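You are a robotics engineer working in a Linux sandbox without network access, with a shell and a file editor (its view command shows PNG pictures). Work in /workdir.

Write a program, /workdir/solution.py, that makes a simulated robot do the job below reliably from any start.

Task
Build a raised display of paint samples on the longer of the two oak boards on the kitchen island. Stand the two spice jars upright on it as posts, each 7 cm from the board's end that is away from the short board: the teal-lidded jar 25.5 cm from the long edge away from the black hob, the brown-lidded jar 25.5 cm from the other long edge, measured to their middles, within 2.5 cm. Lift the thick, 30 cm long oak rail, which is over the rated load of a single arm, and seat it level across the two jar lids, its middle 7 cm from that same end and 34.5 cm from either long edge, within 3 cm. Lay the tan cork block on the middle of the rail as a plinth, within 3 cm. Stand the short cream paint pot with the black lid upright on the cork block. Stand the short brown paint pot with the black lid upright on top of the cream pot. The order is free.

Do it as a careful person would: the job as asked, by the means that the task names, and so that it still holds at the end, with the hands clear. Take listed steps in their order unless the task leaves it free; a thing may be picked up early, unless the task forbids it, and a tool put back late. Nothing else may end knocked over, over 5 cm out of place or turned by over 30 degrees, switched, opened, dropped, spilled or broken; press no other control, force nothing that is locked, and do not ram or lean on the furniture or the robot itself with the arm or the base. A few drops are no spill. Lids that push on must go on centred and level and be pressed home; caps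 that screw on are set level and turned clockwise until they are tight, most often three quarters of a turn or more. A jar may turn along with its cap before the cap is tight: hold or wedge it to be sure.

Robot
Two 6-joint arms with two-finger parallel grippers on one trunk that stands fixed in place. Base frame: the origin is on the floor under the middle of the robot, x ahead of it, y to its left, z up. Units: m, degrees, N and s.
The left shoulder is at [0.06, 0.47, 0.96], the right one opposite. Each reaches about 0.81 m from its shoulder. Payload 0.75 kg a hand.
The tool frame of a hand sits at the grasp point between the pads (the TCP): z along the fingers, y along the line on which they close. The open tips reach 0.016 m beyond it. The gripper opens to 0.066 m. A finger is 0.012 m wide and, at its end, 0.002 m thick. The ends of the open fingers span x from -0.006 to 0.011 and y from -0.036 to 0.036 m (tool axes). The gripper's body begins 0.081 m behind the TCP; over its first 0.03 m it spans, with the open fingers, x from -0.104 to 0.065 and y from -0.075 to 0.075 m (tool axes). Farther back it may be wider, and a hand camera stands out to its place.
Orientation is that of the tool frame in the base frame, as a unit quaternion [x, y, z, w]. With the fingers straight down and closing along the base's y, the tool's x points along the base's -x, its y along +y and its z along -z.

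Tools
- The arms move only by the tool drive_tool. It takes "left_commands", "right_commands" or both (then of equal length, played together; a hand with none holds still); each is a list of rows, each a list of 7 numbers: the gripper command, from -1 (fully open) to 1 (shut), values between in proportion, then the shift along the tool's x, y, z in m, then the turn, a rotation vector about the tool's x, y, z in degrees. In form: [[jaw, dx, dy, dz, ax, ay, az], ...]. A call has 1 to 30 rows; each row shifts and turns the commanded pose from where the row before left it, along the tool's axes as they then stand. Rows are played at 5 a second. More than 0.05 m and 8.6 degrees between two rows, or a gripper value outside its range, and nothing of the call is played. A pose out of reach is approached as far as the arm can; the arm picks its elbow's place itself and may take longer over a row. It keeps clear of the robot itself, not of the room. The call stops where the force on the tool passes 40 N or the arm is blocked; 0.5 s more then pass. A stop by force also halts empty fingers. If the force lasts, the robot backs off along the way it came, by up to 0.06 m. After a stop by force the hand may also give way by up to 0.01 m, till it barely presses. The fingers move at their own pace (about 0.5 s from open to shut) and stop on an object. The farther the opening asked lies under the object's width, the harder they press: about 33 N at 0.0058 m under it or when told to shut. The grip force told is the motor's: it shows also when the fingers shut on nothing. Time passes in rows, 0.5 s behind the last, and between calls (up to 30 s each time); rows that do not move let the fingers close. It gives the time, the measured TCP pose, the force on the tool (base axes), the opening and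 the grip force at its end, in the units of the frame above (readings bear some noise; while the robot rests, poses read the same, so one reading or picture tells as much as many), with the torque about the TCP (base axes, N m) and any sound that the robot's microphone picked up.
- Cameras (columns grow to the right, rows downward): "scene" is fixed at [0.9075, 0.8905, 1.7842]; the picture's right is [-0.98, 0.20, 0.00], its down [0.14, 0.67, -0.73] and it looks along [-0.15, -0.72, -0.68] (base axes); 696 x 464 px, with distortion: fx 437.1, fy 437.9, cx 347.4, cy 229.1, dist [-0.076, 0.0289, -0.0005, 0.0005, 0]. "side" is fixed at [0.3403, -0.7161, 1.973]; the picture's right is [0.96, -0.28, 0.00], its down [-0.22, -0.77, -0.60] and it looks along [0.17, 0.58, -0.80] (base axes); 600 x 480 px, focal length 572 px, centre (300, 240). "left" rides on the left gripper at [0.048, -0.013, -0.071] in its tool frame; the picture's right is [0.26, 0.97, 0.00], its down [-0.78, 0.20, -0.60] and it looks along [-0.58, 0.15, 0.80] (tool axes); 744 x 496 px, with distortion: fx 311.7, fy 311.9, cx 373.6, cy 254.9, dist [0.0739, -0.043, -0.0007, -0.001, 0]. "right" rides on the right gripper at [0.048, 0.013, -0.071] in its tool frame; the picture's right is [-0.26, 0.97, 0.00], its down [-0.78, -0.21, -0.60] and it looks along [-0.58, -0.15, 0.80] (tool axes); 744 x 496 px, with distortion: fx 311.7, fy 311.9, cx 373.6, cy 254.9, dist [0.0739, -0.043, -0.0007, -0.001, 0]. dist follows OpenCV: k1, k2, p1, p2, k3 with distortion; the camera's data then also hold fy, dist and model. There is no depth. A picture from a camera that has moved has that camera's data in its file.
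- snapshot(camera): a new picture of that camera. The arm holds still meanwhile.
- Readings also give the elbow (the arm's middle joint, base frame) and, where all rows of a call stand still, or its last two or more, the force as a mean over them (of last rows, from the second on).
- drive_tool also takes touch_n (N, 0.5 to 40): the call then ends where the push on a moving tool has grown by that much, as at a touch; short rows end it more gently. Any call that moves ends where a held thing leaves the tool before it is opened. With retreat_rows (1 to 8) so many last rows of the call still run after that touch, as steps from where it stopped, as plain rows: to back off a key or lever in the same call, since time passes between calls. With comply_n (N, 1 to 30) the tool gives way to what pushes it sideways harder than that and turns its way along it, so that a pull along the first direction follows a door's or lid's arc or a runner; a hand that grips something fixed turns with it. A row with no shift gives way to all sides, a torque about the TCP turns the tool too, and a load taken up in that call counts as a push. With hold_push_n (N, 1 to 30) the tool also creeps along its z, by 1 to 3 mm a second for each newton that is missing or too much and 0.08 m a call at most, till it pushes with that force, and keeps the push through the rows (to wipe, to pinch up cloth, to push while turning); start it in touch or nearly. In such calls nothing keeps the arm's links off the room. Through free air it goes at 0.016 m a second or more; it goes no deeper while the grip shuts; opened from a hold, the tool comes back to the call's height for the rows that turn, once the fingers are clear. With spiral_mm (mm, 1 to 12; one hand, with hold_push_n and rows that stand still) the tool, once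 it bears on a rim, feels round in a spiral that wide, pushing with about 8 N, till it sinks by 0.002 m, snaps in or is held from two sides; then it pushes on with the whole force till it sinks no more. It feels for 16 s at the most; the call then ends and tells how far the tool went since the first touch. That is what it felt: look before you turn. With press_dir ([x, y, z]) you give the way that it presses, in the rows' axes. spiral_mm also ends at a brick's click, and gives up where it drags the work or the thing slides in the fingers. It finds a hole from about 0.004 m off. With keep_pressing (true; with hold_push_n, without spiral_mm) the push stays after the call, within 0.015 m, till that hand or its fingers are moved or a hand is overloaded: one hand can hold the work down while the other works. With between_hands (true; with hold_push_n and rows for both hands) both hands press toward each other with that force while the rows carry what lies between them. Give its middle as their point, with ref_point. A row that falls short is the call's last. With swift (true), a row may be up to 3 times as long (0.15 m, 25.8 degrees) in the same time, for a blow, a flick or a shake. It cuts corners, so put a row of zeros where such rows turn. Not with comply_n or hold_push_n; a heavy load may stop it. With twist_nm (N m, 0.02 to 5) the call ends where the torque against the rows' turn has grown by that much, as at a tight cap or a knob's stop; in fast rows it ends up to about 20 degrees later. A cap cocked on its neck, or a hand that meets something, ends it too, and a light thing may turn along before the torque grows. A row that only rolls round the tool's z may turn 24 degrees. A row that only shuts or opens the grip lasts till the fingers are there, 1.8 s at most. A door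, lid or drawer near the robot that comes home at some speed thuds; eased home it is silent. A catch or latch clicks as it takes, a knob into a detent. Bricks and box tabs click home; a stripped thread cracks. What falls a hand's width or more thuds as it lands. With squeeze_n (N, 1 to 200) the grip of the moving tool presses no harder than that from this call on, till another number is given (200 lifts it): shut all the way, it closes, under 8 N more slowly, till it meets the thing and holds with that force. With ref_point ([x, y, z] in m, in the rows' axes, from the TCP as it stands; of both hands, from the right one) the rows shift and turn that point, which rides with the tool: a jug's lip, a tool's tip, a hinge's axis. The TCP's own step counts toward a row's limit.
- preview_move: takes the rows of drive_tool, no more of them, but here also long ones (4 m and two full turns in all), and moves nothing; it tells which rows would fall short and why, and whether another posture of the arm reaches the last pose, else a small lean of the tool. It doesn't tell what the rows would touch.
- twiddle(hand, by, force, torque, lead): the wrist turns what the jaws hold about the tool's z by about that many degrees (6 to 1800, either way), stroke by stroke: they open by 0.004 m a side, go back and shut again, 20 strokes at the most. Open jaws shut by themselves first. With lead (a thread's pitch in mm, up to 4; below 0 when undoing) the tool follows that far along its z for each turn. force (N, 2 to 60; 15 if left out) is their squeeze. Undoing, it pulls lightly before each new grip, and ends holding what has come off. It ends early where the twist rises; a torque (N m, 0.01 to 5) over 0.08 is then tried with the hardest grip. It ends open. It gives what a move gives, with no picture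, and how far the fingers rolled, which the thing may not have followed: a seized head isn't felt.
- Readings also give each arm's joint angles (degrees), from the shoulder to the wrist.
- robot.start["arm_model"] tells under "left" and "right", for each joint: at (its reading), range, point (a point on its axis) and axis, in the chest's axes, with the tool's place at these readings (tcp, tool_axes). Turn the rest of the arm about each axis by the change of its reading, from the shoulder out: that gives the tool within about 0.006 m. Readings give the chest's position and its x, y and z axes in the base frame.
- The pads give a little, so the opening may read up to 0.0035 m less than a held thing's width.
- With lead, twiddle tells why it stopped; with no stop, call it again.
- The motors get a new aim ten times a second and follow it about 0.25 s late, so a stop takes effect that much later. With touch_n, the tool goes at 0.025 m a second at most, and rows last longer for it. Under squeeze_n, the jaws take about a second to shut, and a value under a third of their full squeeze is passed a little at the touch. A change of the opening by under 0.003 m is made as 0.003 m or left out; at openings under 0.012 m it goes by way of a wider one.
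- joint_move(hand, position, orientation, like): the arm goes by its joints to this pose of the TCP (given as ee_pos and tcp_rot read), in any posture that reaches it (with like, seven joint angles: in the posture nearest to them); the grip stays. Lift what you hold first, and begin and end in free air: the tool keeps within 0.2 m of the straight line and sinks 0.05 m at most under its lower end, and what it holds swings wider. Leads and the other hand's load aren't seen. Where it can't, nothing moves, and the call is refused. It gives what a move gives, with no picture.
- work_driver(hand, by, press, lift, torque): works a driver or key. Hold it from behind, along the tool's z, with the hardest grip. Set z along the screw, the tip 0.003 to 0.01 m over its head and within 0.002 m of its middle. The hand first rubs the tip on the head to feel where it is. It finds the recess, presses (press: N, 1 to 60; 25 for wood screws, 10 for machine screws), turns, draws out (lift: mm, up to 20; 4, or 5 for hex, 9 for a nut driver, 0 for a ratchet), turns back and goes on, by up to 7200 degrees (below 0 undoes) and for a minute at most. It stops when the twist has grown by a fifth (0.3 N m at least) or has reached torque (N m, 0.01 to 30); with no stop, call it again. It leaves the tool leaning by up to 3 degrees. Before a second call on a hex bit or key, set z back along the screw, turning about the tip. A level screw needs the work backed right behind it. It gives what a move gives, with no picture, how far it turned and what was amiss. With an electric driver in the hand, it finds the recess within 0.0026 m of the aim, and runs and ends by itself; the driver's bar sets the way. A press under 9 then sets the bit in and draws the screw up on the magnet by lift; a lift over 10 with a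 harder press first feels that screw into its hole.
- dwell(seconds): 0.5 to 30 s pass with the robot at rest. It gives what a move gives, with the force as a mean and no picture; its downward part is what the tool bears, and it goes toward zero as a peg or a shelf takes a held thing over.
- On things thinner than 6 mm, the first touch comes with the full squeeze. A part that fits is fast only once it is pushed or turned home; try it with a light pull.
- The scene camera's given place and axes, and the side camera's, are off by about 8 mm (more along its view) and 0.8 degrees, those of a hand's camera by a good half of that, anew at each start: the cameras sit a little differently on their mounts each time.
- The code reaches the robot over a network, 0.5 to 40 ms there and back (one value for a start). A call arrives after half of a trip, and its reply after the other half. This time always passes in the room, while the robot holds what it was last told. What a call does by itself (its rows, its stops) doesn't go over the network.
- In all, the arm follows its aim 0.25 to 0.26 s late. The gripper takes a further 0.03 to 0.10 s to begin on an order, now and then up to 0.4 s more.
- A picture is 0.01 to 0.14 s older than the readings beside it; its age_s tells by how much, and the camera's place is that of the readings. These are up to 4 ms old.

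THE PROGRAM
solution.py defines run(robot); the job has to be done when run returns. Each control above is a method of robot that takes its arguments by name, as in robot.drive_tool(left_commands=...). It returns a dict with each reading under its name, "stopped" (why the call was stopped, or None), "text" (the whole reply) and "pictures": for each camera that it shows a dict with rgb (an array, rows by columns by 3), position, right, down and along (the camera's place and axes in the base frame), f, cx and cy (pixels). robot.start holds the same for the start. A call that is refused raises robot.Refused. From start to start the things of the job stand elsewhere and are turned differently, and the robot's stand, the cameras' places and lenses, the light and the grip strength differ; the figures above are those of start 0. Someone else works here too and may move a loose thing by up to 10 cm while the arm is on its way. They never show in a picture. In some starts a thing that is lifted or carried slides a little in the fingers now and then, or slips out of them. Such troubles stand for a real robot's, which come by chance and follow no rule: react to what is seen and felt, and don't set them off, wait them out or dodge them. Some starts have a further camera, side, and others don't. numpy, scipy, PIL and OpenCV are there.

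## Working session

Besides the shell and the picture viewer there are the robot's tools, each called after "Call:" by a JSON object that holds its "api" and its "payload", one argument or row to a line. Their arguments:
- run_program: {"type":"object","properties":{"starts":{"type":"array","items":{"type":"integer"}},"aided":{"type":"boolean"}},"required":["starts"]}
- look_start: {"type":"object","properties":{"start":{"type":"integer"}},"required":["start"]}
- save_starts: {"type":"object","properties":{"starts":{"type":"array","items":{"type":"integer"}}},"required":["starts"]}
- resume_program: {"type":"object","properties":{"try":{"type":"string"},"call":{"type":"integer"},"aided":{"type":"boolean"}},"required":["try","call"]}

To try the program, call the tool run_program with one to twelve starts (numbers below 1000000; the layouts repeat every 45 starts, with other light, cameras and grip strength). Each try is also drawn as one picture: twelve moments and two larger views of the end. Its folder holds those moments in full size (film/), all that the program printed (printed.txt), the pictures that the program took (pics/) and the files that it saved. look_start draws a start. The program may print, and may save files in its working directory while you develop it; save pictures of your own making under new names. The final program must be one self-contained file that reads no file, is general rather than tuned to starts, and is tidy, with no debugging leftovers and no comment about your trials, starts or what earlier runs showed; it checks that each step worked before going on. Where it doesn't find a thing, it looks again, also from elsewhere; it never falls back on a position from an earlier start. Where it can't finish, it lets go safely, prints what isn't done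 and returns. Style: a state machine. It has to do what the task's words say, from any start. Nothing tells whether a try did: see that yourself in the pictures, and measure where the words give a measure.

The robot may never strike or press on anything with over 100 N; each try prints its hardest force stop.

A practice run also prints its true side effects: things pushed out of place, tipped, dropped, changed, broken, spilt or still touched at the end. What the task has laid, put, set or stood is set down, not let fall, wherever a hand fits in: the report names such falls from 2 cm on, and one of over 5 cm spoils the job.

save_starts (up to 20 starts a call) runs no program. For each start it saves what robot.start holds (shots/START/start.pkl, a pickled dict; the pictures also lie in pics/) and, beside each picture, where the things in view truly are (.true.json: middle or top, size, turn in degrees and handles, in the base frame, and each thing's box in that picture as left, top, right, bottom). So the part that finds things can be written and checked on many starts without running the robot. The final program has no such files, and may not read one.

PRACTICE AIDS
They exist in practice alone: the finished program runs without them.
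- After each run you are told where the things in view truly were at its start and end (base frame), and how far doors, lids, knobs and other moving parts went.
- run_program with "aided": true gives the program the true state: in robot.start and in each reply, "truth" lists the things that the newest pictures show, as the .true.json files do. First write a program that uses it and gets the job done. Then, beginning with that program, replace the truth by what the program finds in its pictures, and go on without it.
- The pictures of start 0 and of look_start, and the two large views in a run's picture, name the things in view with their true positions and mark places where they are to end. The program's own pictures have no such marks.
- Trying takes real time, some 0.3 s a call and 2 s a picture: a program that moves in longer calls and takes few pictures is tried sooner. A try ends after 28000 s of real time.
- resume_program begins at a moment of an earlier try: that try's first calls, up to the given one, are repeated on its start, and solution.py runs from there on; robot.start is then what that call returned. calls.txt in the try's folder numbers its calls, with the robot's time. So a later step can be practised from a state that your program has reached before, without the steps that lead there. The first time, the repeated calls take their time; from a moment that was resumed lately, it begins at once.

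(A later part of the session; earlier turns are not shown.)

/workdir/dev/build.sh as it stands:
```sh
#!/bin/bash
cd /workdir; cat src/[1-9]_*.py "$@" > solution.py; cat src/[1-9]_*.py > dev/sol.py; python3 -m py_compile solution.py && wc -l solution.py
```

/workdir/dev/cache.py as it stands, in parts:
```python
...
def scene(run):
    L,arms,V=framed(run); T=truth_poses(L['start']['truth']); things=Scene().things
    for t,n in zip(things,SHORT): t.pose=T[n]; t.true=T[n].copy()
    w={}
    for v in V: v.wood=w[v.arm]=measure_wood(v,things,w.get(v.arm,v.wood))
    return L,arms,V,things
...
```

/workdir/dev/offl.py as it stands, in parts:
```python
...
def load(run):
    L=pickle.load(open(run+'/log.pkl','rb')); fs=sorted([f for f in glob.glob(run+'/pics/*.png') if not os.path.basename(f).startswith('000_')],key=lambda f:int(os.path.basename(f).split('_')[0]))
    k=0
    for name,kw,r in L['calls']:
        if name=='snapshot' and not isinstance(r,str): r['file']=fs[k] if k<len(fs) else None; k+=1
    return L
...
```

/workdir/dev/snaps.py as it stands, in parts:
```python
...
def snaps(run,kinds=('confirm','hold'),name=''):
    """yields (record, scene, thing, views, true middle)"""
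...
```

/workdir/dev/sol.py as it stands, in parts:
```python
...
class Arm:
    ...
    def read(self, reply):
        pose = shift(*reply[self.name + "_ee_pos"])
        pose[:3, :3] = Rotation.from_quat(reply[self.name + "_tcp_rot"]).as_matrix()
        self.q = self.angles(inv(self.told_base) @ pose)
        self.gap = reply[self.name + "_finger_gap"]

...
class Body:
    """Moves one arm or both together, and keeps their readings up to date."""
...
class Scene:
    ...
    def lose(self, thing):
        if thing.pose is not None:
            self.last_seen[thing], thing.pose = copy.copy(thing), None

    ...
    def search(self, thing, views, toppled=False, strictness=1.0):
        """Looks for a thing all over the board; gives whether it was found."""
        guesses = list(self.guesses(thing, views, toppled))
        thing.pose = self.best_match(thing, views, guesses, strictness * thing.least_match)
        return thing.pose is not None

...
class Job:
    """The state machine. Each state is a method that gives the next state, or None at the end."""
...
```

```bash
cd /workdir; cat > dev/mkresume.py <<'E'
import pickle,sys,numpy as np
f=open('/workdir/runs/%s/snaps.pkl'%sys.argv[1],'rb'); S=[]
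while True:
    try: S.append(pickle.load(f))
    except EOFError: break
cal={d['arm']:[np.asarray(c).tolist() for c in d['cal']] for d in S[0]['views']}
k=[i for i,s in enumerate(S) if s['kind']=='search'][int(sys.argv[2])]
poses=[None if p is None else p.tolist() for p in S[k]['poses']]
last=[[s['poses'][i] for s in S[:k+1] if s['poses'][i] is not None][-1].tolist() for i in range(7)]
open('/workdir/dev/resume.py','w').write('''

def calibrate(self):
    cal, poses, last = %r, %r, %r
    for a in self.body.arms: a.base, a.offsets, a.mount = map(np.array, cal[a.name])
    for t, p, l in zip(self.scene.things, poses, last):
        t.pose = np.array(l)
        if p is None: self.scene.lose(t)
    self.calibrated = True
    return self.choose
Job.calibrate = calibrate
_B = Body.__init__
def _init(self, robot):
    st = dict(robot.start); st.setdefault('arm_model', %r); st['pictures'] = {h: robot.snapshot(camera=h)['pictures'][h] for h in ('left', 'right')}; st['truth'] = %r
    type(robot).start = st; _B(self, robot)
Body.__init__ = _init
'''%(cal,poses,last,pickle.load(open('/workdir/runs/%s/log.pkl'%sys.argv[1],'rb'))['start']['arm_model'],[t for t in S[0]['start_truth'] if t['name']=='long oak board']))
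E
python3 dev/mkresume.py 019_start100 7; bash dev/build.sh dev/hook.py dev/resume.py dev/tail.py; sed -n '268,272p' runs/019_start100/calls.txt | cut -c1-150
```

```text
1764 solution.py
268 381.7 s drive_tool
269 386.0 s drive_tool
270 389.4 s drive_tool
271 390.4 s dwell
272 390.4 s snapshot
```

Call:
{"api": "resume_program", "payload": {
  "try": "019_start100",
  "call": 269,
  "aided": true
}}

```text
start 100: the program ran to its end; ended at 521 s after 69 calls; force stops 0; side effects: none; picture: runs/020_start100/film.png
truly, at the start (base frame, m): spice jar middle [0.39, 0.25, 0.954], turned 180.0 degrees; long oak board top [0.884, 0.05, 0.904], turned 180.0 degrees; spice jar middle [0.39, -0.17, 0.954], turned 180.0 degrees; oak plinth rail middle [0.57, 0.04, 1.034], turned -90.0 degrees; cork sanding block middle [0.4, 0.34, 0.918], turned 180.0 degrees; cream touch-up paint pot middle [0.498, 0.19, 0.928], turned -161.0 degrees; brown touch-up paint pot middle [0.41, -0.26, 0.928], turned 180.0 degrees; lid middle [0.39, 0.25, 0.998], turned 180.0 degrees; lid middle [0.39, -0.17, 0.998], turned 180.0 degrees; white cable drum middle [0.57, 0.04, 0.959], turned 180.0 degrees
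truly, at the end (base frame, m): spice jar middle [0.412, 0.128, 0.954], turned 178.0 degrees; long oak board top [0.884, 0.05, 0.904], turned 180.0 degrees; spice jar middle [0.412, -0.055, 0.954], turned 170.0 degrees; oak plinth rail middle [0.411, 0.038, 1.027], turned -89.0 degrees; cork sanding block middle [0.413, 0.036, 1.061], turned 89.0 degrees; cream touch-up paint pot middle [0.412, 0.037, 1.099], turned -118.0 degrees; brown touch-up paint pot middle [0.413, 0.037, 1.147], turned 1.0 degrees; lid middle [0.412, 0.128, 0.998], turned 178.0 degrees; lid middle [0.412, -0.055, 0.998], turned 170.0 degrees
The display is built.
```

```bash
cd /workdir; python3 dev/mkresume.py 019_start105 7; bash dev/build.sh dev/hook.py dev/resume.py dev/tail.py
```

```text
1764 solution.py
```

Call:
{"api": "resume_program", "payload": {
  "try": "019_start105",
  "call": 186,
  "aided": true
}}

```text
start 105: the program ran to its end; ended at 502 s after 143 calls; force stops 0; side effects: none; picture: runs/021_start105/film.png
truly, at the start (base frame, m): spice jar middle [0.39, 0.25, 0.954], turned 180.0 degrees; long oak board top [0.884, 0.05, 0.904], turned 180.0 degrees; spice jar middle [0.39, -0.17, 0.954], turned 180.0 degrees; oak plinth rail middle [0.57, 0.04, 1.034], turned -90.0 degrees; cork sanding block middle [0.4, 0.34, 0.918], turned 180.0 degrees; cream touch-up paint pot middle [0.546, 0.331, 0.928], turned 53.0 degrees; brown touch-up paint pot middle [0.41, -0.26, 0.928], turned 180.0 degrees; lid middle [0.39, 0.25, 0.998], turned 180.0 degrees; lid middle [0.39, -0.17, 0.998], turned 180.0 degrees; white cable drum middle [0.57, 0.04, 0.959], turned 180.0 degrees
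truly, at the end (base frame, m): spice jar middle [0.413, 0.128, 0.954], turned 172.0 degrees; long oak board top [0.884, 0.05, 0.904], turned 180.0 degrees; spice jar middle [0.411, -0.052, 0.954], turned 175.0 degrees; oak plinth rail middle [0.414, 0.039, 1.027], turned -90.0 degrees; cork sanding block middle [0.416, 0.04, 1.061], turned -66.0 degrees; cream touch-up paint pot middle [0.41, 0.042, 1.099], turned 50.0 degrees; brown touch-up paint pot middle [0.411, 0.038, 1.147], turned -140.0 degrees; lid middle [0.413, 0.128, 0.998], turned 172.0 degrees; lid middle [0.411, -0.052, 0.998], turned 175.0 degrees
The display is built.
```

```bash
cd /workdir; bash dev/build.sh dev/hook.py dev/tail.py; grep -E "MOVE|confirm|hold|grip" runs/021_start105/log.txt | cut -c1-170 | head -22
```

```text
1748 solution.py
[2 0s]   MOVE cork block [ 65.2   1.1 143. ] left p70 y-179>-66
[6 282s]   confirm True cork block [119.  228.7   0. ] yaw 1 tilt 0.0 err [-0.3 -0.7 -0. ] truetilt 0 (130, 0.9)
[11 288s]   confirm True cork block [118.9 228.4   0. ] yaw 1 tilt 0.0 err [-0.4 -1.  -0. ] truetilt 0 (108, 0.9)
[14 292s]   confirm True cork block [118.2 228.4   0. ] yaw 1 tilt 0.0 err [-1.1 -1.  -0. ] truetilt 0 (93, 0.9)
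[15 294s]     grip [0.057]
[21 299s]   hold ok cork block [119.1 228.   19.2] yaw 1 tilt 0.2 err [-0.3 -1.5 -0.8] truetilt 0 [86.0, 0.65] gap [0.057] dgrip [-0.  0. -0.]
[28 317s]   hold ok cork block [ 64.5   1.6 162.2] yaw 114 tilt 0.3 err [-1.7 -0.9 -0.8] truetilt 0 [86.0, 0.53] gap [0.057] dgrip [-0. -0.  0.]
[33 321s]   hold ok cork block [ 65.4   0.9 153.6] yaw 114 tilt 0.2 err [-1.9 -1.5 -0.4] truetilt 0 [86.0, 0.57] gap [0.057] dgrip [-0.  0. -0.]
[37 328s]     grip [0.0661]
[40 333s]   confirm True cork block [ 66.4  -0.  143. ] yaw 114 tilt 0.0 err [-0.9 -2.4  0. ] truetilt 0 (130, 0.9)
[40 333s]   MOVE cream pot [ 66.4  -0.  171. ] left p40 y-46>-51
[44 340s]   confirm True cream pot [198.4 291.   -0.8] yaw 0 tilt 0.0 err [ 1.1 -2.4 -0.8] truetilt 0 (99, 0.9)
[53 348s]   confirm True cream pot [199.8 290.6  -0.8] yaw 0 tilt 0.0 err [ 2.5 -2.8 -0.8] truetilt 0 (86, 0.91)
[56 352s]   confirm True cream pot [198.5 290.7  -0.8] yaw 0 tilt 0.0 err [ 1.2 -2.7 -0.8] truetilt 0 (84, 0.92)
[61 357s]     grip [0.0369]
[67 362s]   hold SLID cream pot [209.4 287.8   0.4] yaw 0 tilt 0.2 err [ 7.  -7.6 -4.6] truetilt 10 [65.0, 0.76] gap [0.0384] dgrip [-7.7  6.4 18.7]
[71 366s]   hold ok cream pot [210.3 289.1  18. ] yaw 0 tilt 0.2 err [ 7.  -7.4 -5. ] truetilt 10 [66.0, 0.77] gap [0.0384] dgrip [0. 0. 0.]
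[76 378s]   hold ok cream pot [ 66.8  -1.1 193.3] yaw -5 tilt 0.3 err [ 7.4 -8.5 -4.7] truetilt 10 [65.0, 0.75] gap [0.0384] dgrip [-0.  0.  0.]
[79 380s]   hold ok cream pot [ 66.9  -1.4 181.7] yaw -5 tilt 0.3 err [ 7.5 -8.8 -5.3] truetilt 10 [65.0, 0.77] gap [0.0384] dgrip [0. 0. 0.]
[84 388s]     grip [0.0661]
[87 393s]   confirm True cream pot [ 62.6   1.9 171. ] yaw -5 tilt 0.0 err [ 1.3 -2.5  0. ] truetilt 0 (99, 0.9)
[87 393s]   MOVE brown pot [ 62.6   1.9 219. ] right p30 y16>56
```

View /workdir/runs/021_start105/film.png

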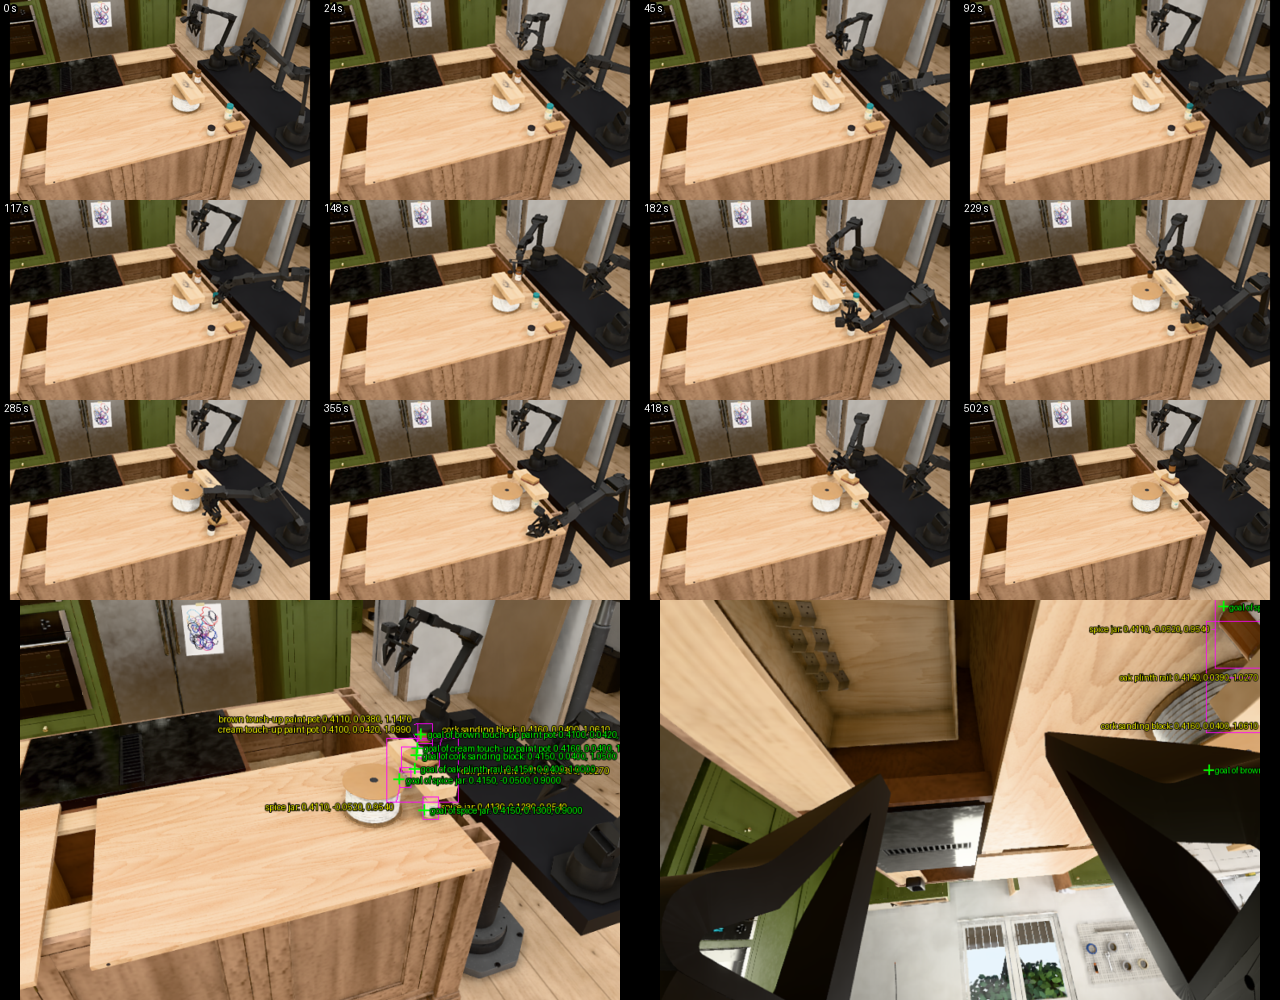

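Call:
{"api": "run_program", "payload": {
  "starts": [135,137,138,143,145,148,156,161,166,169,175,179],
  "aided": true
}}

```text
start 135: the program ran to its end; ended at 518 s after 353 calls; force stops 0; side effects: none; picture: runs/022_start135/film.png
truly, at the start (base frame, m): spice jar middle [0.39, 0.25, 0.954], turned -180.0 degrees; long oak board top [0.884, 0.05, 0.904], turned -180.0 degrees; spice jar middle [0.39, -0.17, 0.954], turned -180.0 degrees; oak plinth rail middle [0.57, 0.04, 1.034], turned -90.0 degrees; cork sanding block middle [0.4, 0.34, 0.918], turned -180.0 degrees; cream touch-up paint pot middle [0.461, 0.194, 0.928], turned -26.0 degrees; brown touch-up paint pot middle [0.41, -0.26, 0.928], turned -180.0 degrees; lid middle [0.39, 0.25, 0.998], turned 180.0 degrees; lid middle [0.39, -0.17, 0.998], turned 180.0 degrees; white cable drum middle [0.57, 0.04, 0.959], turned 180.0 degrees
truly, at the end (base frame, m): spice jar middle [0.411, 0.128, 0.954], turned -161.0 degrees; long oak board top [0.884, 0.05, 0.904], turned -180.0 degrees; spice jar middle [0.412, -0.053, 0.954], turned 173.0 degrees; oak plinth rail middle [0.414, 0.038, 1.027], turned -89.0 degrees; cork sanding block middle [0.415, 0.037, 1.061], turned 90.0 degrees; cream touch-up paint pot middle [0.416, 0.035, 1.099], turned 5.0 degrees; brown touch-up paint pot middle [0.415, 0.032, 1.147], turned 174.0 degrees; lid middle [0.411, 0.128, 0.998], turned -161.0 degrees; lid middle [0.412, -0.053, 0.998], turned 173.0 degrees
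The display is built.

start 137: the program ran to its end; ended at 474 s after 296 calls; force stops 0; side effects: none; picture: runs/022_start137/film.png
truly, at the start (base frame, m): spice jar middle [0.44, 0.25, 0.954], turned -180.0 degrees; long oak board top [0.934, 0.05, 0.904], turned -180.0 degrees; spice jar middle [0.44, -0.17, 0.954], turned -180.0 degrees; oak plinth rail middle [0.62, 0.04, 1.034], turned -90.0 degrees; cork sanding block middle [0.45, 0.34, 0.918], turned -180.0 degrees; cream touch-up paint pot middle [0.531, 0.228, 0.928], turned -20.0 degrees; brown touch-up paint pot middle [0.46, -0.26, 0.928], turned -180.0 degrees; lid middle [0.44, 0.25, 0.998], turned 180.0 degrees; lid middle [0.44, -0.17, 0.998], turned 180.0 degrees; white cable drum middle [0.62, 0.04, 0.959], turned 180.0 degrees
truly, at the end (base frame, m): spice jar middle [0.462, 0.128, 0.954], turned 169.0 degrees; long oak board top [0.934, 0.05, 0.904], turned -180.0 degrees; spice jar middle [0.461, -0.052, 0.954], turned -157.0 degrees; oak plinth rail middle [0.463, 0.039, 1.027], turned -89.0 degrees; cork sanding block middle [0.463, 0.037, 1.061], turned 89.0 degrees; cream touch-up paint pot middle [0.462, 0.039, 1.099], turned -10.0 degrees; brown touch-up paint pot middle [0.467, 0.033, 1.147], turned -172.0 degrees; lid middle [0.462, 0.128, 0.998], turned 169.0 degrees; lid middle [0.461, -0.052, 0.998], turned -157.0 degrees
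The display is built.

start 138: the program ran to its end; ended at 451 s after 298 calls; force stops 0; side effects: none; picture: runs/022_start138/film.png
truly, at the start (base frame, m): spice jar middle [0.44, 0.3, 0.954], turned -180.0 degrees; long oak board top [0.934, 0.1, 0.904], turned -180.0 degrees; spice jar middle [0.44, -0.12, 0.954], turned -180.0 degrees; oak plinth rail middle [0.62, 0.09, 1.034], turned -90.0 degrees; cork sanding block middle [0.45, 0.39, 0.918], turned -180.0 degrees; cream touch-up paint pot middle [0.574, 0.227, 0.928], turned 89.0 degrees; brown touch-up paint pot middle [0.46, -0.21, 0.928], turned -180.0 degrees; lid middle [0.44, 0.3, 0.998], turned 180.0 degrees; lid middle [0.44, -0.12, 0.998], turned 180.0 degrees; white cable drum middle [0.62, 0.09, 0.959], turned 180.0 degrees
truly, at the end (base frame, m): spice jar middle [0.461, 0.177, 0.954], turned 167.0 degrees; long oak board top [0.934, 0.1, 0.904], turned 180.0 degrees; spice jar middle [0.463, -0.004, 0.954], turned 172.0 degrees; oak plinth rail middle [0.463, 0.087, 1.027], turned -90.0 degrees; cork sanding block middle [0.463, 0.087, 1.061], turned 90.0 degrees; cream touch-up paint pot middle [0.461, 0.088, 1.099], turned 145.0 degrees; brown touch-up paint pot middle [0.464, 0.086, 1.147], turned -175.0 degrees; lid middle [0.461, 0.177, 0.998], turned 167.0 degrees
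The display is built.

start 143: the program ran to its end; ended at 544 s after 349 calls; force stops 0; side effects: none; picture: runs/022_start143/film.png
truly, at the start (base frame, m): spice jar middle [0.39, 0.25, 0.954], turned 180.0 degrees; long oak board top [0.884, 0.05, 0.904], turned 180.0 degrees; spice jar middle [0.39, -0.17, 0.954], turned 180.0 degrees; oak plinth rail middle [0.57, 0.04, 1.034], turned -90.0 degrees; cork sanding block middle [0.4, 0.34, 0.918], turned 180.0 degrees; cream touch-up paint pot middle [0.446, 0.178, 0.928], turned -84.0 degrees; brown touch-up paint pot middle [0.41, -0.26, 0.928], turned 180.0 degrees; lid middle [0.39, 0.25, 0.998], turned 180.0 degrees; lid middle [0.39, -0.17, 0.998], turned 180.0 degrees; white cable drum middle [0.57, 0.04, 0.959], turned 180.0 degrees
truly, at the end (base frame, m): spice jar middle [0.412, 0.127, 0.954], turned 172.0 degrees; long oak board top [0.884, 0.05, 0.904], turned -180.0 degrees; spice jar middle [0.412, -0.053, 0.954], turned 173.0 degrees; oak plinth rail middle [0.414, 0.037, 1.027], turned -89.0 degrees; cork sanding block middle [0.413, 0.036, 1.061], turned 89.0 degrees; cream touch-up paint pot middle [0.413, 0.037, 1.099], turned 156.0 degrees; brown touch-up paint pot middle [0.411, 0.035, 1.147], turned -174.0 degrees; lid middle [0.412, 0.127, 0.998], turned 172.0 degrees; lid middle [0.412, -0.053, 0.998], turned 173.0 degrees
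The display is built.

start 145: the program ran to its end; ended at 451 s after 298 calls; force stops 0; side effects: none; picture: runs/022_start145/film.png
truly, at the start (base frame, m): spice jar middle [0.39, 0.25, 0.954], turned 180.0 degrees; long oak board top [0.884, 0.05, 0.904], turned 180.0 degrees; spice jar middle [0.39, -0.17, 0.954], turned 180.0 degrees; oak plinth rail middle [0.57, 0.04, 1.034], turned -90.0 degrees; cork sanding block middle [0.4, 0.34, 0.918], turned 180.0 degrees; cream touch-up paint pot middle [0.498, 0.19, 0.928], turned -161.0 degrees; brown touch-up paint pot middle [0.41, -0.26, 0.928], turned 180.0 degrees; lid middle [0.39, 0.25, 0.998], turned 180.0 degrees; lid middle [0.39, -0.17, 0.998], turned 180.0 degrees; white cable drum middle [0.57, 0.04, 0.959], turned 180.0 degrees
truly, at the end (base frame, m): spice jar middle [0.413, 0.129, 0.954], turned 170.0 degrees; long oak board top [0.884, 0.05, 0.904], turned -180.0 degrees; spice jar middle [0.412, -0.053, 0.954], turned 172.0 degrees; oak plinth rail middle [0.413, 0.04, 1.027], turned -90.0 degrees; cork sanding block middle [0.414, 0.04, 1.061], turned 90.0 degrees; cream touch-up paint pot middle [0.412, 0.043, 1.099], turned -103.0 degrees; brown touch-up paint pot middle [0.414, 0.042, 1.147], turned -125.0 degrees; lid middle [0.413, 0.129, 0.998], turned 170.0 degrees; lid middle [0.412, -0.053, 0.998], turned 172.0 degrees
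The display is built.

start 148: the program ran to its end; ended at 457 s after 304 calls; force stops 0; side effects: none; picture: runs/022_start148/film.png
truly, at the start (base frame, m): spice jar middle [0.39, 0.3, 0.954], turned 180.0 degrees; long oak board top [0.884, 0.1, 0.904], turned -180.0 degrees; spice jar middle [0.39, -0.12, 0.954], turned 180.0 degrees; oak plinth rail middle [0.57, 0.09, 1.034], turned -90.0 degrees; cork sanding block middle [0.4, 0.39, 0.918], turned -180.0 degrees; cream touch-up paint pot middle [0.464, 0.259, 0.928], turned 100.0 degrees; brown touch-up paint pot middle [0.41, -0.21, 0.928], turned -180.0 degrees; lid middle [0.39, 0.3, 0.998], turned 180.0 degrees; lid middle [0.39, -0.12, 0.998], turned 180.0 degrees; white cable drum middle [0.57, 0.09, 0.959], turned 180.0 degrees
truly, at the end (base frame, m): spice jar middle [0.413, 0.176, 0.954], turned 168.0 degrees; long oak board top [0.884, 0.1, 0.904], turned -180.0 degrees; spice jar middle [0.414, 0.001, 0.954], turned 171.0 degrees; oak plinth rail middle [0.415, 0.089, 1.027], turned -88.0 degrees; cork sanding block middle [0.416, 0.087, 1.061], turned 86.0 degrees; cream touch-up paint pot middle [0.418, 0.09, 1.099], turned 127.0 degrees; brown touch-up paint pot middle [0.417, 0.091, 1.147], turned -175.0 degrees; lid middle [0.413, 0.176, 0.998], turned 168.0 degrees
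The display is built.

start 156: the program ran to its end; ended at 500 s after 325 calls; force stops 0; side effects: none; picture: runs/022_start156/film.png
truly, at the start (base frame, m): spice jar middle [0.44, 0.25, 0.954], turned -180.0 degrees; long oak board top [0.934, 0.05, 0.904], turned -180.0 degrees; spice jar middle [0.44, -0.17, 0.954], turned -180.0 degrees; oak plinth rail middle [0.62, 0.04, 1.034], turned -90.0 degrees; cork sanding block middle [0.45, 0.34, 0.918], turned -180.0 degrees; cream touch-up paint pot middle [0.69, 0.294, 0.928], turned 135.0 degrees; brown touch-up paint pot middle [0.46, -0.26, 0.928], turned -180.0 degrees; lid middle [0.44, 0.25, 0.998], turned 180.0 degrees; lid middle [0.44, -0.17, 0.998], turned 180.0 degrees
truly, at the end (base frame, m): spice jar middle [0.463, 0.127, 0.954], turned 169.0 degrees; long oak board top [0.934, 0.05, 0.904], turned -180.0 degrees; spice jar middle [0.462, -0.051, 0.954], turned -157.0 degrees; oak plinth rail middle [0.462, 0.041, 1.027], turned -89.0 degrees; cork sanding block middle [0.462, 0.04, 1.061], turned 89.0 degrees; cream touch-up paint pot middle [0.462, 0.043, 1.099], turned 119.0 degrees; brown touch-up paint pot middle [0.462, 0.042, 1.147], turned -141.0 degrees; lid middle [0.463, 0.127, 0.998], turned 169.0 degrees; lid middle [0.462, -0.051, 0.998], turned -157.0 degrees
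truly, parts that move: right island door turns from 0 (shut) to 100 (open) degrees: 0 at the start, 0 to 0 on the way, 0 at the end
The display is built.

start 161: the program ran to its end; ended at 482 s after 313 calls; force stops 0; side effects: none; picture: runs/022_start161/film.png
truly, at the start (base frame, m): spice jar middle [0.44, 0.3, 0.954], turned -180.0 degrees; long oak board top [0.934, 0.1, 0.904], turned -180.0 degrees; spice jar middle [0.44, -0.12, 0.954], turned -180.0 degrees; oak plinth rail middle [0.62, 0.09, 1.034], turned -90.0 degrees; cork sanding block middle [0.45, 0.39, 0.918], turned -180.0 degrees; cream touch-up paint pot middle [0.51, 0.294, 0.928], turned -28.0 degrees; brown touch-up paint pot middle [0.46, -0.21, 0.928], turned -180.0 degrees; lid middle [0.44, 0.3, 0.998], turned 180.0 degrees; lid middle [0.44, -0.12, 0.998], turned 180.0 degrees; white cable drum middle [0.62, 0.09, 0.959], turned 180.0 degrees
truly, at the end (base frame, m): spice jar middle [0.463, 0.178, 0.954], turned 167.0 degrees; long oak board top [0.934, 0.1, 0.904], turned -180.0 degrees; spice jar middle [0.461, -0.003, 0.954], turned 172.0 degrees; oak plinth rail middle [0.465, 0.09, 1.027], turned -90.0 degrees; cork sanding block middle [0.463, 0.088, 1.061], turned 89.0 degrees; cream touch-up paint pot middle [0.462, 0.089, 1.099], turned -20.0 degrees; brown touch-up paint pot middle [0.463, 0.089, 1.147], turned -174.0 degrees; lid middle [0.463, 0.178, 0.998], turned 167.0 degrees
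The display is built.

start 166: the program ran to its end; ended at 581 s after 363 calls; force stops 0; side effects: none; picture: runs/022_start166/film.png
truly, at the start (base frame, m): spice jar middle [0.44, 0.3, 0.954], turned -180.0 degrees; long oak board top [0.934, 0.1, 0.904], turned -180.0 degrees; spice jar middle [0.44, -0.12, 0.954], turned -180.0 degrees; oak plinth rail middle [0.62, 0.09, 1.034], turned -90.0 degrees; cork sanding block middle [0.45, 0.39, 0.918], turned -180.0 degrees; cream touch-up paint pot middle [0.541, 0.222, 0.928], turned -87.0 degrees; brown touch-up paint pot middle [0.46, -0.21, 0.928], turned -180.0 degrees; lid middle [0.44, 0.3, 0.998], turned 180.0 degrees; lid middle [0.44, -0.12, 0.998], turned 180.0 degrees; white cable drum middle [0.62, 0.09, 0.959], turned 180.0 degrees
truly, at the end (base frame, m): spice jar middle [0.462, 0.175, 0.954], turned 167.0 degrees; long oak board top [0.934, 0.1, 0.904], turned -180.0 degrees; spice jar middle [0.462, -0.002, 0.954], turned 173.0 degrees; oak plinth rail middle [0.464, 0.087, 1.027], turned -90.0 degrees; cork sanding block middle [0.468, 0.087, 1.061], turned 89.0 degrees; cream touch-up paint pot middle [0.469, 0.086, 1.099], turned -69.0 degrees; brown touch-up paint pot middle [0.467, 0.086, 1.147], turned -174.0 degrees; lid middle [0.462, 0.175, 0.998], turned 167.0 degrees
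Trouble in carry: stopped in row 9 (left hand): the held thing left the tool; the commanded pose is now the measured one
The display is built.

start 169: the program ran to its end; ended at 492 s after 311 calls; force stops 0; side effects: none; picture: runs/022_start169/film.png
truly, at the start (base frame, m): spice jar middle [0.39, 0.25, 0.954], turned 180.0 degrees; long oak board top [0.884, 0.05, 0.904], turned 180.0 degrees; spice jar middle [0.39, -0.17, 0.954], turned 180.0 degrees; oak plinth rail middle [0.57, 0.04, 1.034], turned -90.0 degrees; cork sanding block middle [0.4, 0.34, 0.918], turned 180.0 degrees; cream touch-up paint pot middle [0.478, 0.177, 0.928], turned 170.0 degrees; brown touch-up paint pot middle [0.41, -0.26, 0.928], turned 180.0 degrees; lid middle [0.39, 0.25, 0.998], turned 180.0 degrees; lid middle [0.39, -0.17, 0.998], turned 180.0 degrees; white cable drum middle [0.57, 0.04, 0.959], turned 180.0 degrees
truly, at the end (base frame, m): spice jar middle [0.415, 0.125, 0.954], turned -160.0 degrees; long oak board top [0.884, 0.05, 0.904], turned 180.0 degrees; spice jar middle [0.412, -0.052, 0.954], turned 173.0 degrees; oak plinth rail middle [0.414, 0.038, 1.027], turned -88.0 degrees; cork sanding block middle [0.413, 0.035, 1.061], turned 140.0 degrees; cream touch-up paint pot middle [0.413, 0.038, 1.099], turned -116.0 degrees; brown touch-up paint pot middle [0.412, 0.036, 1.147], turned -141.0 degrees; lid middle [0.415, 0.125, 0.998], turned -160.0 degrees; lid middle [0.412, -0.052, 0.998], turned 173.0 degrees
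The display is built.

start 175: the program ran to its end; ended at 1032 s after 555 calls; force stops 0; side effects: marked rail tipped; sanding cork tipped; spice jar tipped; spice jar tipped; marked rail on the floor; sanding cork on the floor; picture: runs/022_start175/film.png
truly, at the start (base frame, m): spice jar middle [0.39, 0.35, 0.954], turned 180.0 degrees; long oak board top [0.884, 0.15, 0.904], turned 180.0 degrees; spice jar middle [0.39, -0.07, 0.954], turned 180.0 degrees; oak plinth rail middle [0.57, 0.14, 1.034], turned -90.0 degrees; cork sanding block middle [0.4, 0.44, 0.918], turned 180.0 degrees; cream touch-up paint pot middle [0.504, 0.285, 0.928], turned -66.0 degrees; brown touch-up paint pot middle [0.41, -0.16, 0.928], turned 180.0 degrees; lid middle [0.39, 0.35, 0.998], turned 180.0 degrees; white cable drum middle [0.57, 0.14, 0.959], turned -180.0 degrees; lid middle [0.39, -0.07, 0.998], turned 180.0 degrees
truly, at the end (base frame, m): spice jar middle [0.367, 0.124, 0.925], turned -91.0 degrees; long oak board top [0.884, 0.15, 0.904], turned -180.0 degrees; spice jar middle [0.365, 0.052, 0.925], turned -89.0 degrees; oak plinth rail middle [0.179, 0.263, 0.063], turned -67.0 degrees; cork sanding block middle [0.231, 0.221, 0.014], turned -81.0 degrees; cream touch-up paint pot middle [0.513, 0.309, 0.928], turned -84.0 degrees; brown touch-up paint pot middle [0.41, -0.16, 0.928], turned -180.0 degrees; lid middle [0.323, 0.125, 0.924], turned -91.0 degrees; white cable drum middle [0.57, 0.14, 0.959], turned 180.0 degrees
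Trouble in set_down: nothing was felt under the cream pot
Trouble in set_down: nothing was felt under the cream pot
Trouble in set_down: nothing was felt under the cream pot
Trouble in carry: stopped in row 5 (left hand): the held thing left the tool; the commanded pose is now the measured one
Trouble in inspect: the display is not as it was left
Trouble in find: the teal-lidded jar is nowhere to be seen
Trouble in find: the teal-lidded jar is nowhere to be seen
Trouble in find: the teal-lidded jar is nowhere to be seen
Not done: placing the teal-lidded jar, placing the brown-lidded jar, placing the rail, placing the cork block, placing the cream pot, placing the brown pot

start 179: the program ran to its end; ended at 718 s after 427 calls; force stops 0; side effects: none; picture: runs/022_start179/film.png
truly, at the start (base frame, m): spice jar middle [0.39, 0.2, 0.954], turned 180.0 degrees; long oak board top [0.884, 0.0, 0.904], turned 180.0 degrees; spice jar middle [0.39, -0.22, 0.954], turned 180.0 degrees; oak plinth rail middle [0.57, -0.01, 1.034], turned -90.0 degrees; cork sanding block middle [0.4, 0.29, 0.918], turned 180.0 degrees; cream touch-up paint pot middle [0.514, 0.146, 0.928], turned -138.0 degrees; brown touch-up paint pot middle [0.41, -0.31, 0.928], turned 180.0 degrees; lid middle [0.39, 0.2, 0.998], turned 180.0 degrees; lid middle [0.39, -0.22, 0.998], turned 180.0 degrees; white cable drum middle [0.57, -0.01, 0.959], turned 180.0 degrees
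truly, at the end (base frame, m): spice jar middle [0.413, 0.075, 0.954], turned 172.0 degrees; long oak board top [0.884, 0.0, 0.904], turned -180.0 degrees; spice jar middle [0.41, -0.106, 0.954], turned -156.0 degrees; oak plinth rail middle [0.412, -0.015, 1.027], turned -92.0 degrees; cork sanding block middle [0.416, -0.018, 1.061], turned 90.0 degrees; cream touch-up paint pot middle [0.418, -0.016, 1.099], turned -114.0 degrees; brown touch-up paint pot middle [0.419, -0.017, 1.147], turned -167.0 degrees; lid middle [0.41, -0.106, 0.998], turned -156.0 degrees; lid middle [0.413, 0.075, 0.998], turned 172.0 degrees
Trouble in carry: stopped in row 6 (right hand): the held thing left the tool; the commanded pose is now the measured one
Trouble in carry: stopped in row 6 (right hand): the held thing left the tool; the commanded pose is now the measured one
The display is built.
```

```bash
cd /workdir; grep -vE "glide|settle|search" runs/022_start175/log.txt | cut -c1-190 | sed -n '30,100p'
```

```text
[112 152s] STATE lift
[112 152s] STATE carry
[115 157s]   hold ok brown-lidded jar [ 64.9 -89.2  21.2] yaw 35 tilt 0.5 err [ 1.2  1.1 -0.3] truetilt 0 [59.0, 0.69] gap [0.0409] dgrip [ 0. -0.  0.]
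[115 157s] STATE set_down
[118 160s]   hold ok brown-lidded jar [ 64.2 -89.7   9.1] yaw 35 tilt 0.2 err [ 0.9  1.7 -0.4] truetilt 0 [58.0, 0.62] gap [0.0409] dgrip [ 0.  0. -0.]
[122 166s] STATE withdraw
[123 168s]     grip [0.0658]
[126 173s]   confirm True brown-lidded jar [ 64.1 -87.1   0. ] yaw 35 tilt 0.0 err [0.8 3.5 1.5] truetilt 0 (97, 0.86)
[126 173s] STATE choose
[126 173s]   MOVE rail [ 64.3   0.3 103. ] left p5 y-85>-85 right p5 y65>65
[126 173s] STATE approach
[133 193s]   confirm True rail [220.8   5.2 110. ] yaw 90 tilt 0.0 err [-0.5  2.8  0. ] truetilt 0 (101, 0.94)
[133 193s] STATE grasp
[139 198s]   confirm True rail [220.4   4.6 110. ] yaw 90 tilt 0.0 err [-0.9  2.2  0. ] truetilt 0 (107, 0.94)
[144 203s]   confirm True rail [220.1   4.1 110. ] yaw 90 tilt 0.0 err [-1.2  1.7  0. ] truetilt 0 (63, 0.92)
[145 205s]     grip [0.0403, 0.0406]
[148 206s] STATE lift
[153 211s]   hold ok rail [221.6   5.2 129.7] yaw 89 tilt 0.1 err [-0.7  1.8  0.7] truetilt 0 [49.0, 0.87] gap [0.0403, 0.0406] dgrip [-0.2  0.7 -0.8] [-0.1 -0.5  0.4]
[153 211s] STATE lift
[153 211s] STATE carry
[157 216s]   hold ok rail [ 63.5  -0.3 127.7] yaw 90 tilt 0.1 err [-0.8  0.3  1.7] truetilt 0 [45.0, 0.75] gap [0.0403, 0.0403] dgrip [ 0.7 -0.4 -1.9] [ 0.7  1.2 -1. ]
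[157 216s] STATE set_down
[161 220s]   hold ok rail [ 62.3   0.6 114.3] yaw 90 tilt 0.1 err [-1.   0.2  3.3] truetilt 1 [43.0, 0.68] gap [0.0403, 0.04] dgrip [ 0.1 -0.9 -3.3] [-0.1 -0.3 -0.4]
[164 225s] STATE withdraw
[165 226s]     grip [0.0658, 0.0658]
[169 232s]   confirm True rail [ 63.8   1.3 103. ] yaw 90 tilt 0.0 err [-0.5  1.9  0. ] truetilt 0 (74, 0.94)
[169 232s] STATE choose
[169 232s]   MOVE cork block [ 63.8   1.3 143. ] left p60 y0>-90
[169 232s] STATE approach
[175 250s]   confirm True cork block [ 48.5 303.1   0. ] yaw -0 tilt 0.0 err [-2.8  0.7 -0. ] truetilt 0 (84, 0.87)
[175 250s] STATE grasp
[178 254s]   confirm True cork block [ 48.7 303.6   0. ] yaw -0 tilt 0.0 err [-2.6  1.2 -0. ] truetilt 0 (92, 0.89)
[182 258s]   confirm True cork block [ 49.  303.9   0. ] yaw 0 tilt 0.0 err [-2.3  1.5 -0. ] truetilt 0 (72, 0.82)
[183 260s]     grip [0.0568]
[185 261s] STATE lift
[189 266s]   hold ok cork block [ 49.  303.6  22. ] yaw 0 tilt 0.6 err [-2.4  1.3 -0. ] truetilt 1 [65.0, 0.75] gap [0.0568] dgrip [0. 0. 0.]
[189 266s] STATE lift
[189 266s] STATE carry
[193 277s]   hold ok cork block [ 60.8   4.1 159.2] yaw -90 tilt 0.1 err [-2.5  3.7  2.2] truetilt 3 [60.0, 0.71] gap [0.0568] dgrip [3.  3.  2.2]
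[193 277s] STATE set_down
[199 282s]   hold ok cork block [ 63.2   0.3 152.1] yaw -91 tilt 0.1 err [-2.1  2.9  2.1] truetilt 3 [60.0, 0.71] gap [0.0568] dgrip [0. 0. 0.]
[202 287s] STATE withdraw
[203 288s]     grip [0.0661]
[206 293s]   confirm True cork block [ 64.9  -0.2 143. ] yaw -90 tilt 0.0 err [-0.4  2.4  0. ] truetilt 0 (91, 0.87)
[206 293s] STATE choose
[206 293s]   MOVE cream pot [ 64.9  -0.2 171. ] left p35 y-97>-42
[206 293s] STATE approach
[210 300s]   confirm True cream pot [154.9 147.7  -0.8] yaw 0 tilt 0.0 err [-0.4  0.3 -0.8] truetilt 0 (86, 0.93)
[210 300s] STATE grasp
[213 304s]   confirm True cream pot [154.6 147.9  -0.8] yaw 0 tilt 0.0 err [-0.7  0.5 -0.8] truetilt 0 (70, 0.94)
[217 309s]   confirm True cream pot [154.6 148.1  -0.8] yaw 0 tilt 0.0 err [-0.7  0.7 -0.8] truetilt 0 (81, 0.92)
[218 311s]     grip [0.0384]
[220 312s] STATE lift
[224 316s]   hold ok cream pot [153.5 147.1  14.7] yaw -0 tilt 0.7 err [-0.6  0.8 -1.3] truetilt 1 [44.0, 0.91] gap [0.0384] dgrip [0. 0. 0.]
[224 316s] STATE lift
[224 316s] STATE carry
[230 331s]   hold ok cream pot [ 63.5   4.  192.2] yaw 55 tilt 0.3 err [-3.8  4.7 34.2] truetilt 15 [39.0, 0.13] gap [0.035] dgrip [-1.1 -4.2 -0. ]
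[230 331s] STATE set_down
[233 334s]   hold ok cream pot [ 65.6  -0.2 182.1] yaw 55 tilt 0.3 err [-3.8  4.5 33.1] truetilt 16 [41.0, 0.16] gap [0.035] dgrip [-0.  0.  0.]
[238 343s] PRINT Trouble in set_down: nothing was felt under the cream pot
[238 343s] STATE recover
[239 344s] STATE lift
[243 349s]   hold ok cream pot [ 65.5  -2.  187. ] yaw 55 tilt 0.8 err [-3.9  4.9 33. ] truetilt 16 [40.0, 0.15] gap [0.035] dgrip [-0.  0.  0.]
[243 349s] STATE lift
[243 349s] STATE carry
[245 350s]   hold ok cream pot [ 65.7  -1.7 188.4] yaw 55 tilt 1.1 err [-3.8  5.3 33.4] truetilt 16 [40.0, 0.16] gap [0.035] dgrip [0. 0. 0.]
[245 350s] STATE set_down
[249 353s]   hold ok cream pot [ 65.1  -0.7 178.7] yaw 55 tilt 0.3 err [-3.1  3.9 33.7] truetilt 15 [41.0, 0.12] gap [0.035] dgrip [ 0. -0.  0.]
[254 361s] PRINT Trouble in set_down: nothing was felt under the cream pot
[254 361s] STATE recover
[255 362s] STATE lift
```

View /workdir/runs/022_start175/film.png

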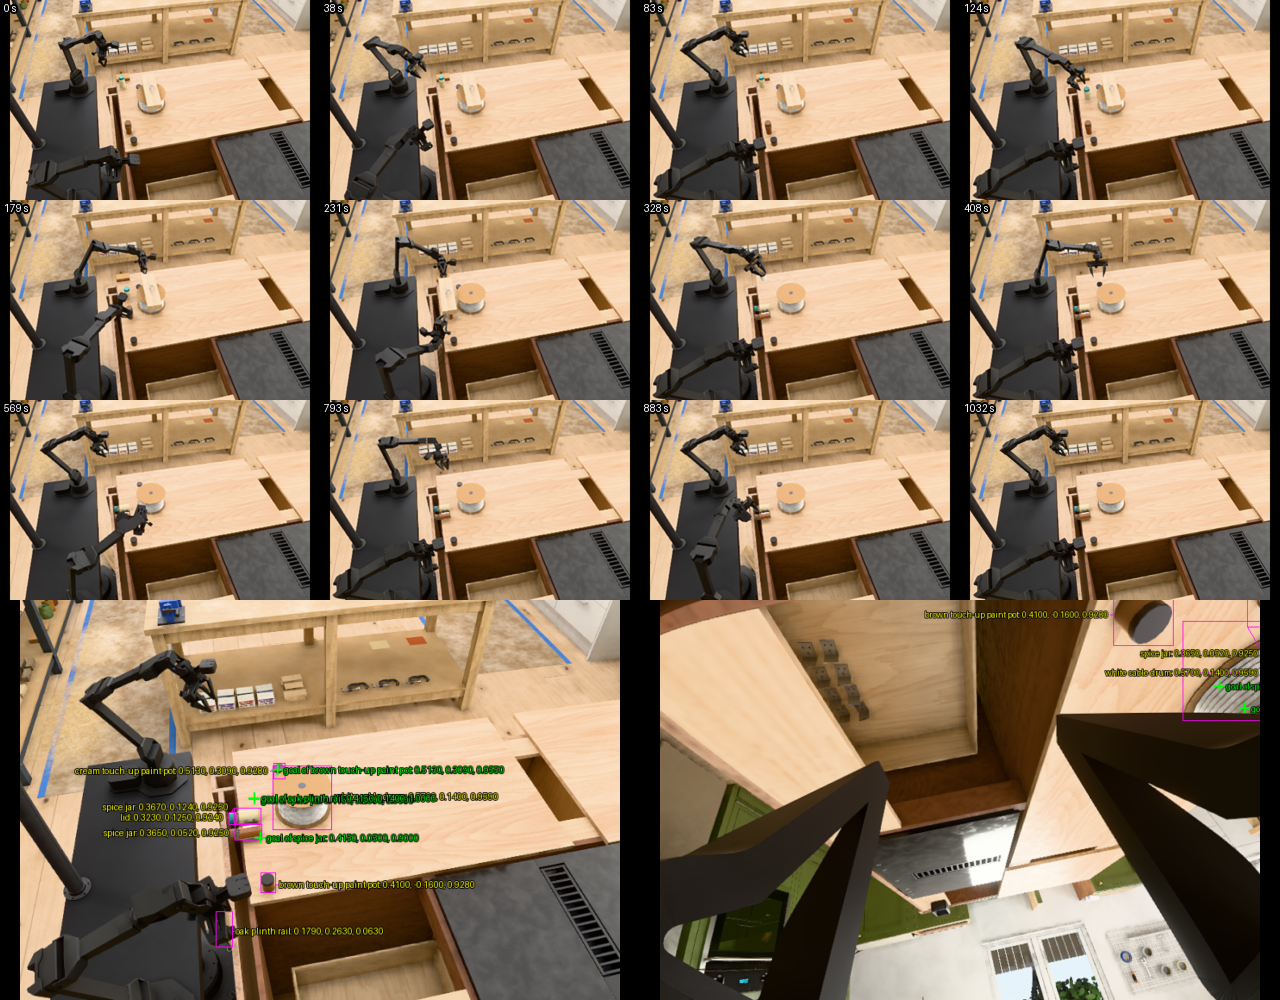

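```bash
cd /workdir; python3 - <<'E'
import glob,re
for r in sorted(glob.glob('runs/01[0-69]_*')+glob.glob('runs/02*')):
    try: L=open(r+'/log.txt').read().splitlines()
    except: continue
    st=mv=None; n=0
    for l in L:
        if 'STATE' in l: st=l.split()[-1]
        if 'MOVE' in l: mv=re.sub(r'\[.*?\]','',l).replace('MOVE','').split(); mv=mv[0]+mv[1][0]+' '+' '.join(mv[-2:]); n=0
        m=re.search(r'hold (\w+) .* err \[(.*?)\] truetilt (\d+) (\[.*?\]) gap (\[.*?\]) dgrip \[(.*?)\]',l)
        if m and n==0:
            e=[float(x) for x in m[2].split()]
            if m[1]=='SLID' or max(map(abs,e))>8 or int(m[3])>5: n=1; print(r[5:],st,mv,m[1],'err',e,'tilt',m[3],m[4],m[5],'dg',m[6])
        if 'left the tool' in l or 'slipped out' in l: print(r[5:],st,mv,'OUT',re.search(r'row \d+|slipped',l)[0])
E
```

```text
011_start2 lift corkb p35 y-0>-90 OUT row 8
012_start0 lift raill p10 y85>83 SLID err [0.5, -1.4, 0.9] tilt 1 [93.0, 0.86] [0.042, 0.0418] dg  5.8 -0.6 -3.3
013_start1 set_down teal-liddedj p60 y-34>-45 SLID err [2.4, 1.1, 2.0] tilt 0 [54.0, 0.85] [0.0418] dg  2.1 -4.  -0.6
013_start10 lift brown-liddedj p60 y58>50 SLID err [0.1, 0.2, 1.5] tilt 0 [62.0, 0.82] [0.0426] dg  1.   1.  16.3
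013_start5 lift corkb p35 y1>-90 SLID err [-0.6, -2.1, 0.8] tilt 0 [39.0, 0.88] [0.057] dg  2.6  3.1 -0.7
013_start5 lift creamp p50 y-10>-54 SLID err [5.5, -2.4, -3.3] tilt 1 [50.0, 0.81] [0.0385] dg -4.3  0.9  3.2
013_start7 lift corkb p35 y-0>-90 SLID err [-5.3, 1.7, 1.3] tilt 2 [55.0, 0.81] [0.057] dg  2.3 -1.3  7.3
013_start8 carry brownp p35 y61>56 SLID err [-1.1, -2.6, 1.5] tilt 1 [33.0, 0.86] [0.0378] dg  1.1  1.2 -2.9
014_start1 lift corkb p35 y-0>-90 SLID err [0.1, 1.2, 0.5] tilt 1 [29.0, 0.84] [0.0571] dg  2.9  3.2 -0.3
014_start15 set_down teal-liddedj p60 y-34>-44 SLID err [0.2, -0.7, 2.0] tilt 0 [60.0, 0.91] [0.0418] dg  4.4 -5.5 -0.6
014_start16 lift brown-liddedj p60 y57>50 SLID err [1.1, 0.2, 0.6] tilt 0 [70.0, 0.89] [0.0422] dg  1.2  1.1 16.1
014_start16 lift creamp p50 y-14>-51 SLID err [5.6, -0.6, -4.4] tilt 0 [52.0, 0.79] [0.0384] dg -6.5  0.9  4.1
014_start18 carry raill p10 y85>85 SLID err [-6.4, 2.0, 1.2] tilt 1 [58.0, 0.78] [0.0406, 0.0415] dg -4.1 -6.5 -3.5
014_start20 lift brown-liddedj p60 y57>50 SLID err [-0.7, -0.6, 2.6] tilt 0 [57.0, 0.88] [0.0414] dg 2.  1.3 7.4
014_start21 lift teal-liddedj p60 y-30>-41 SLID err [0.1, 2.2, 2.4] tilt 1 [58.0, 0.89] [0.0409] dg  3.7 -3.6 17.4
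014_start21 lift raill p10 y75>75 SLID err [-4.3, 4.1, 1.9] tilt 1 [60.0, 0.71] [0.0407, 0.0416] dg  -2.1 -14.6  -3.5
014_start23 lift teal-liddedj p60 y-35>-45 SLID err [-0.0, 0.0, 1.9] tilt 0 [58.0, 0.91] [0.0419] dg  5.6 -5.2 -1. 
014_start9 lift teal-liddedj p60 y-40>-49 ok err [9.0, -0.5, 1.9] tilt 1 [63.0, 0.74] [0.041] dg 0. 0. 0.
016_start39 carry brown-liddedj p50 y26>49 SLID err [2.0, 3.1, -27.7] tilt 0 [53.0, 0.85] [0.0417] dg -3.5 -1.7 26.3
016_start47 lift brown-liddedj p50 y24>46 SLID err [5.2, 0.2, -0.2] tilt 0 [71.0, 0.62] [0.0418] dg -5.6  0.  -0. 
019_start100 carry brown-liddedj p60 y58>51 SLID err [-0.2, 1.0, 1.7] tilt 1 [50.0, 0.8] [0.0357] dg  5.6  9.2 21.5
019_start100 carry brownp p35 y61>56 OUT row 7
019_start112 carry corkb p35 y0>-90 SLID err [-1.6, -4.3, 12.9] tilt 16 [45.0, 0.31] [0.057] dg -5.9  0.5  0.1
019_start90 lift brown-liddedj p60 y57>50 SLID err [0.8, 3.9, -1.0] tilt 2 [65.0, 0.89] [0.0413] dg  1.1 -0.6 16.6
019_start91 lift brown-liddedj p60 y58>50 SLID err [0.2, 2.8, 1.1] tilt 1 [56.0, 0.92] [0.0416] dg  1.7 -0.5 14.6
019_start94 carry brownp p30 y46>55 OUT row 7
020_start100 lift brownp p35 y55>56 ok err [0.4, -1.6, 0.1] tilt 89 [37.0, 0.74] [0.0383] dg 0. 0. 0.
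021_start105 lift creamp p40 y-46>-51 SLID err [7.0, -7.6, -4.6] tilt 10 [65.0, 0.76] [0.0384] dg -7.7  6.4 18.7
022_start166 carry creamp p30 y-102>-58 OUT row 9
022_start175 carry creamp p35 y-97>-42 ok err [-3.8, 4.7, 34.2] tilt 15 [39.0, 0.13] [0.035] dg -1.1 -4.2 -0. 
022_start175 carry creamp p35 y-97>-42 OUT row 5
022_start179 lift brown-liddedj p60 y22>46 SLID err [2.1, 0.3, -0.6] tilt 1 [74.0, 0.87] [0.0414] dg -3.6 -0.5 20.6
022_start179 carry brownp p40 y-5>52 OUT row 6
022_start179 carry brownp p40 y-6>52 OUT row 6
```

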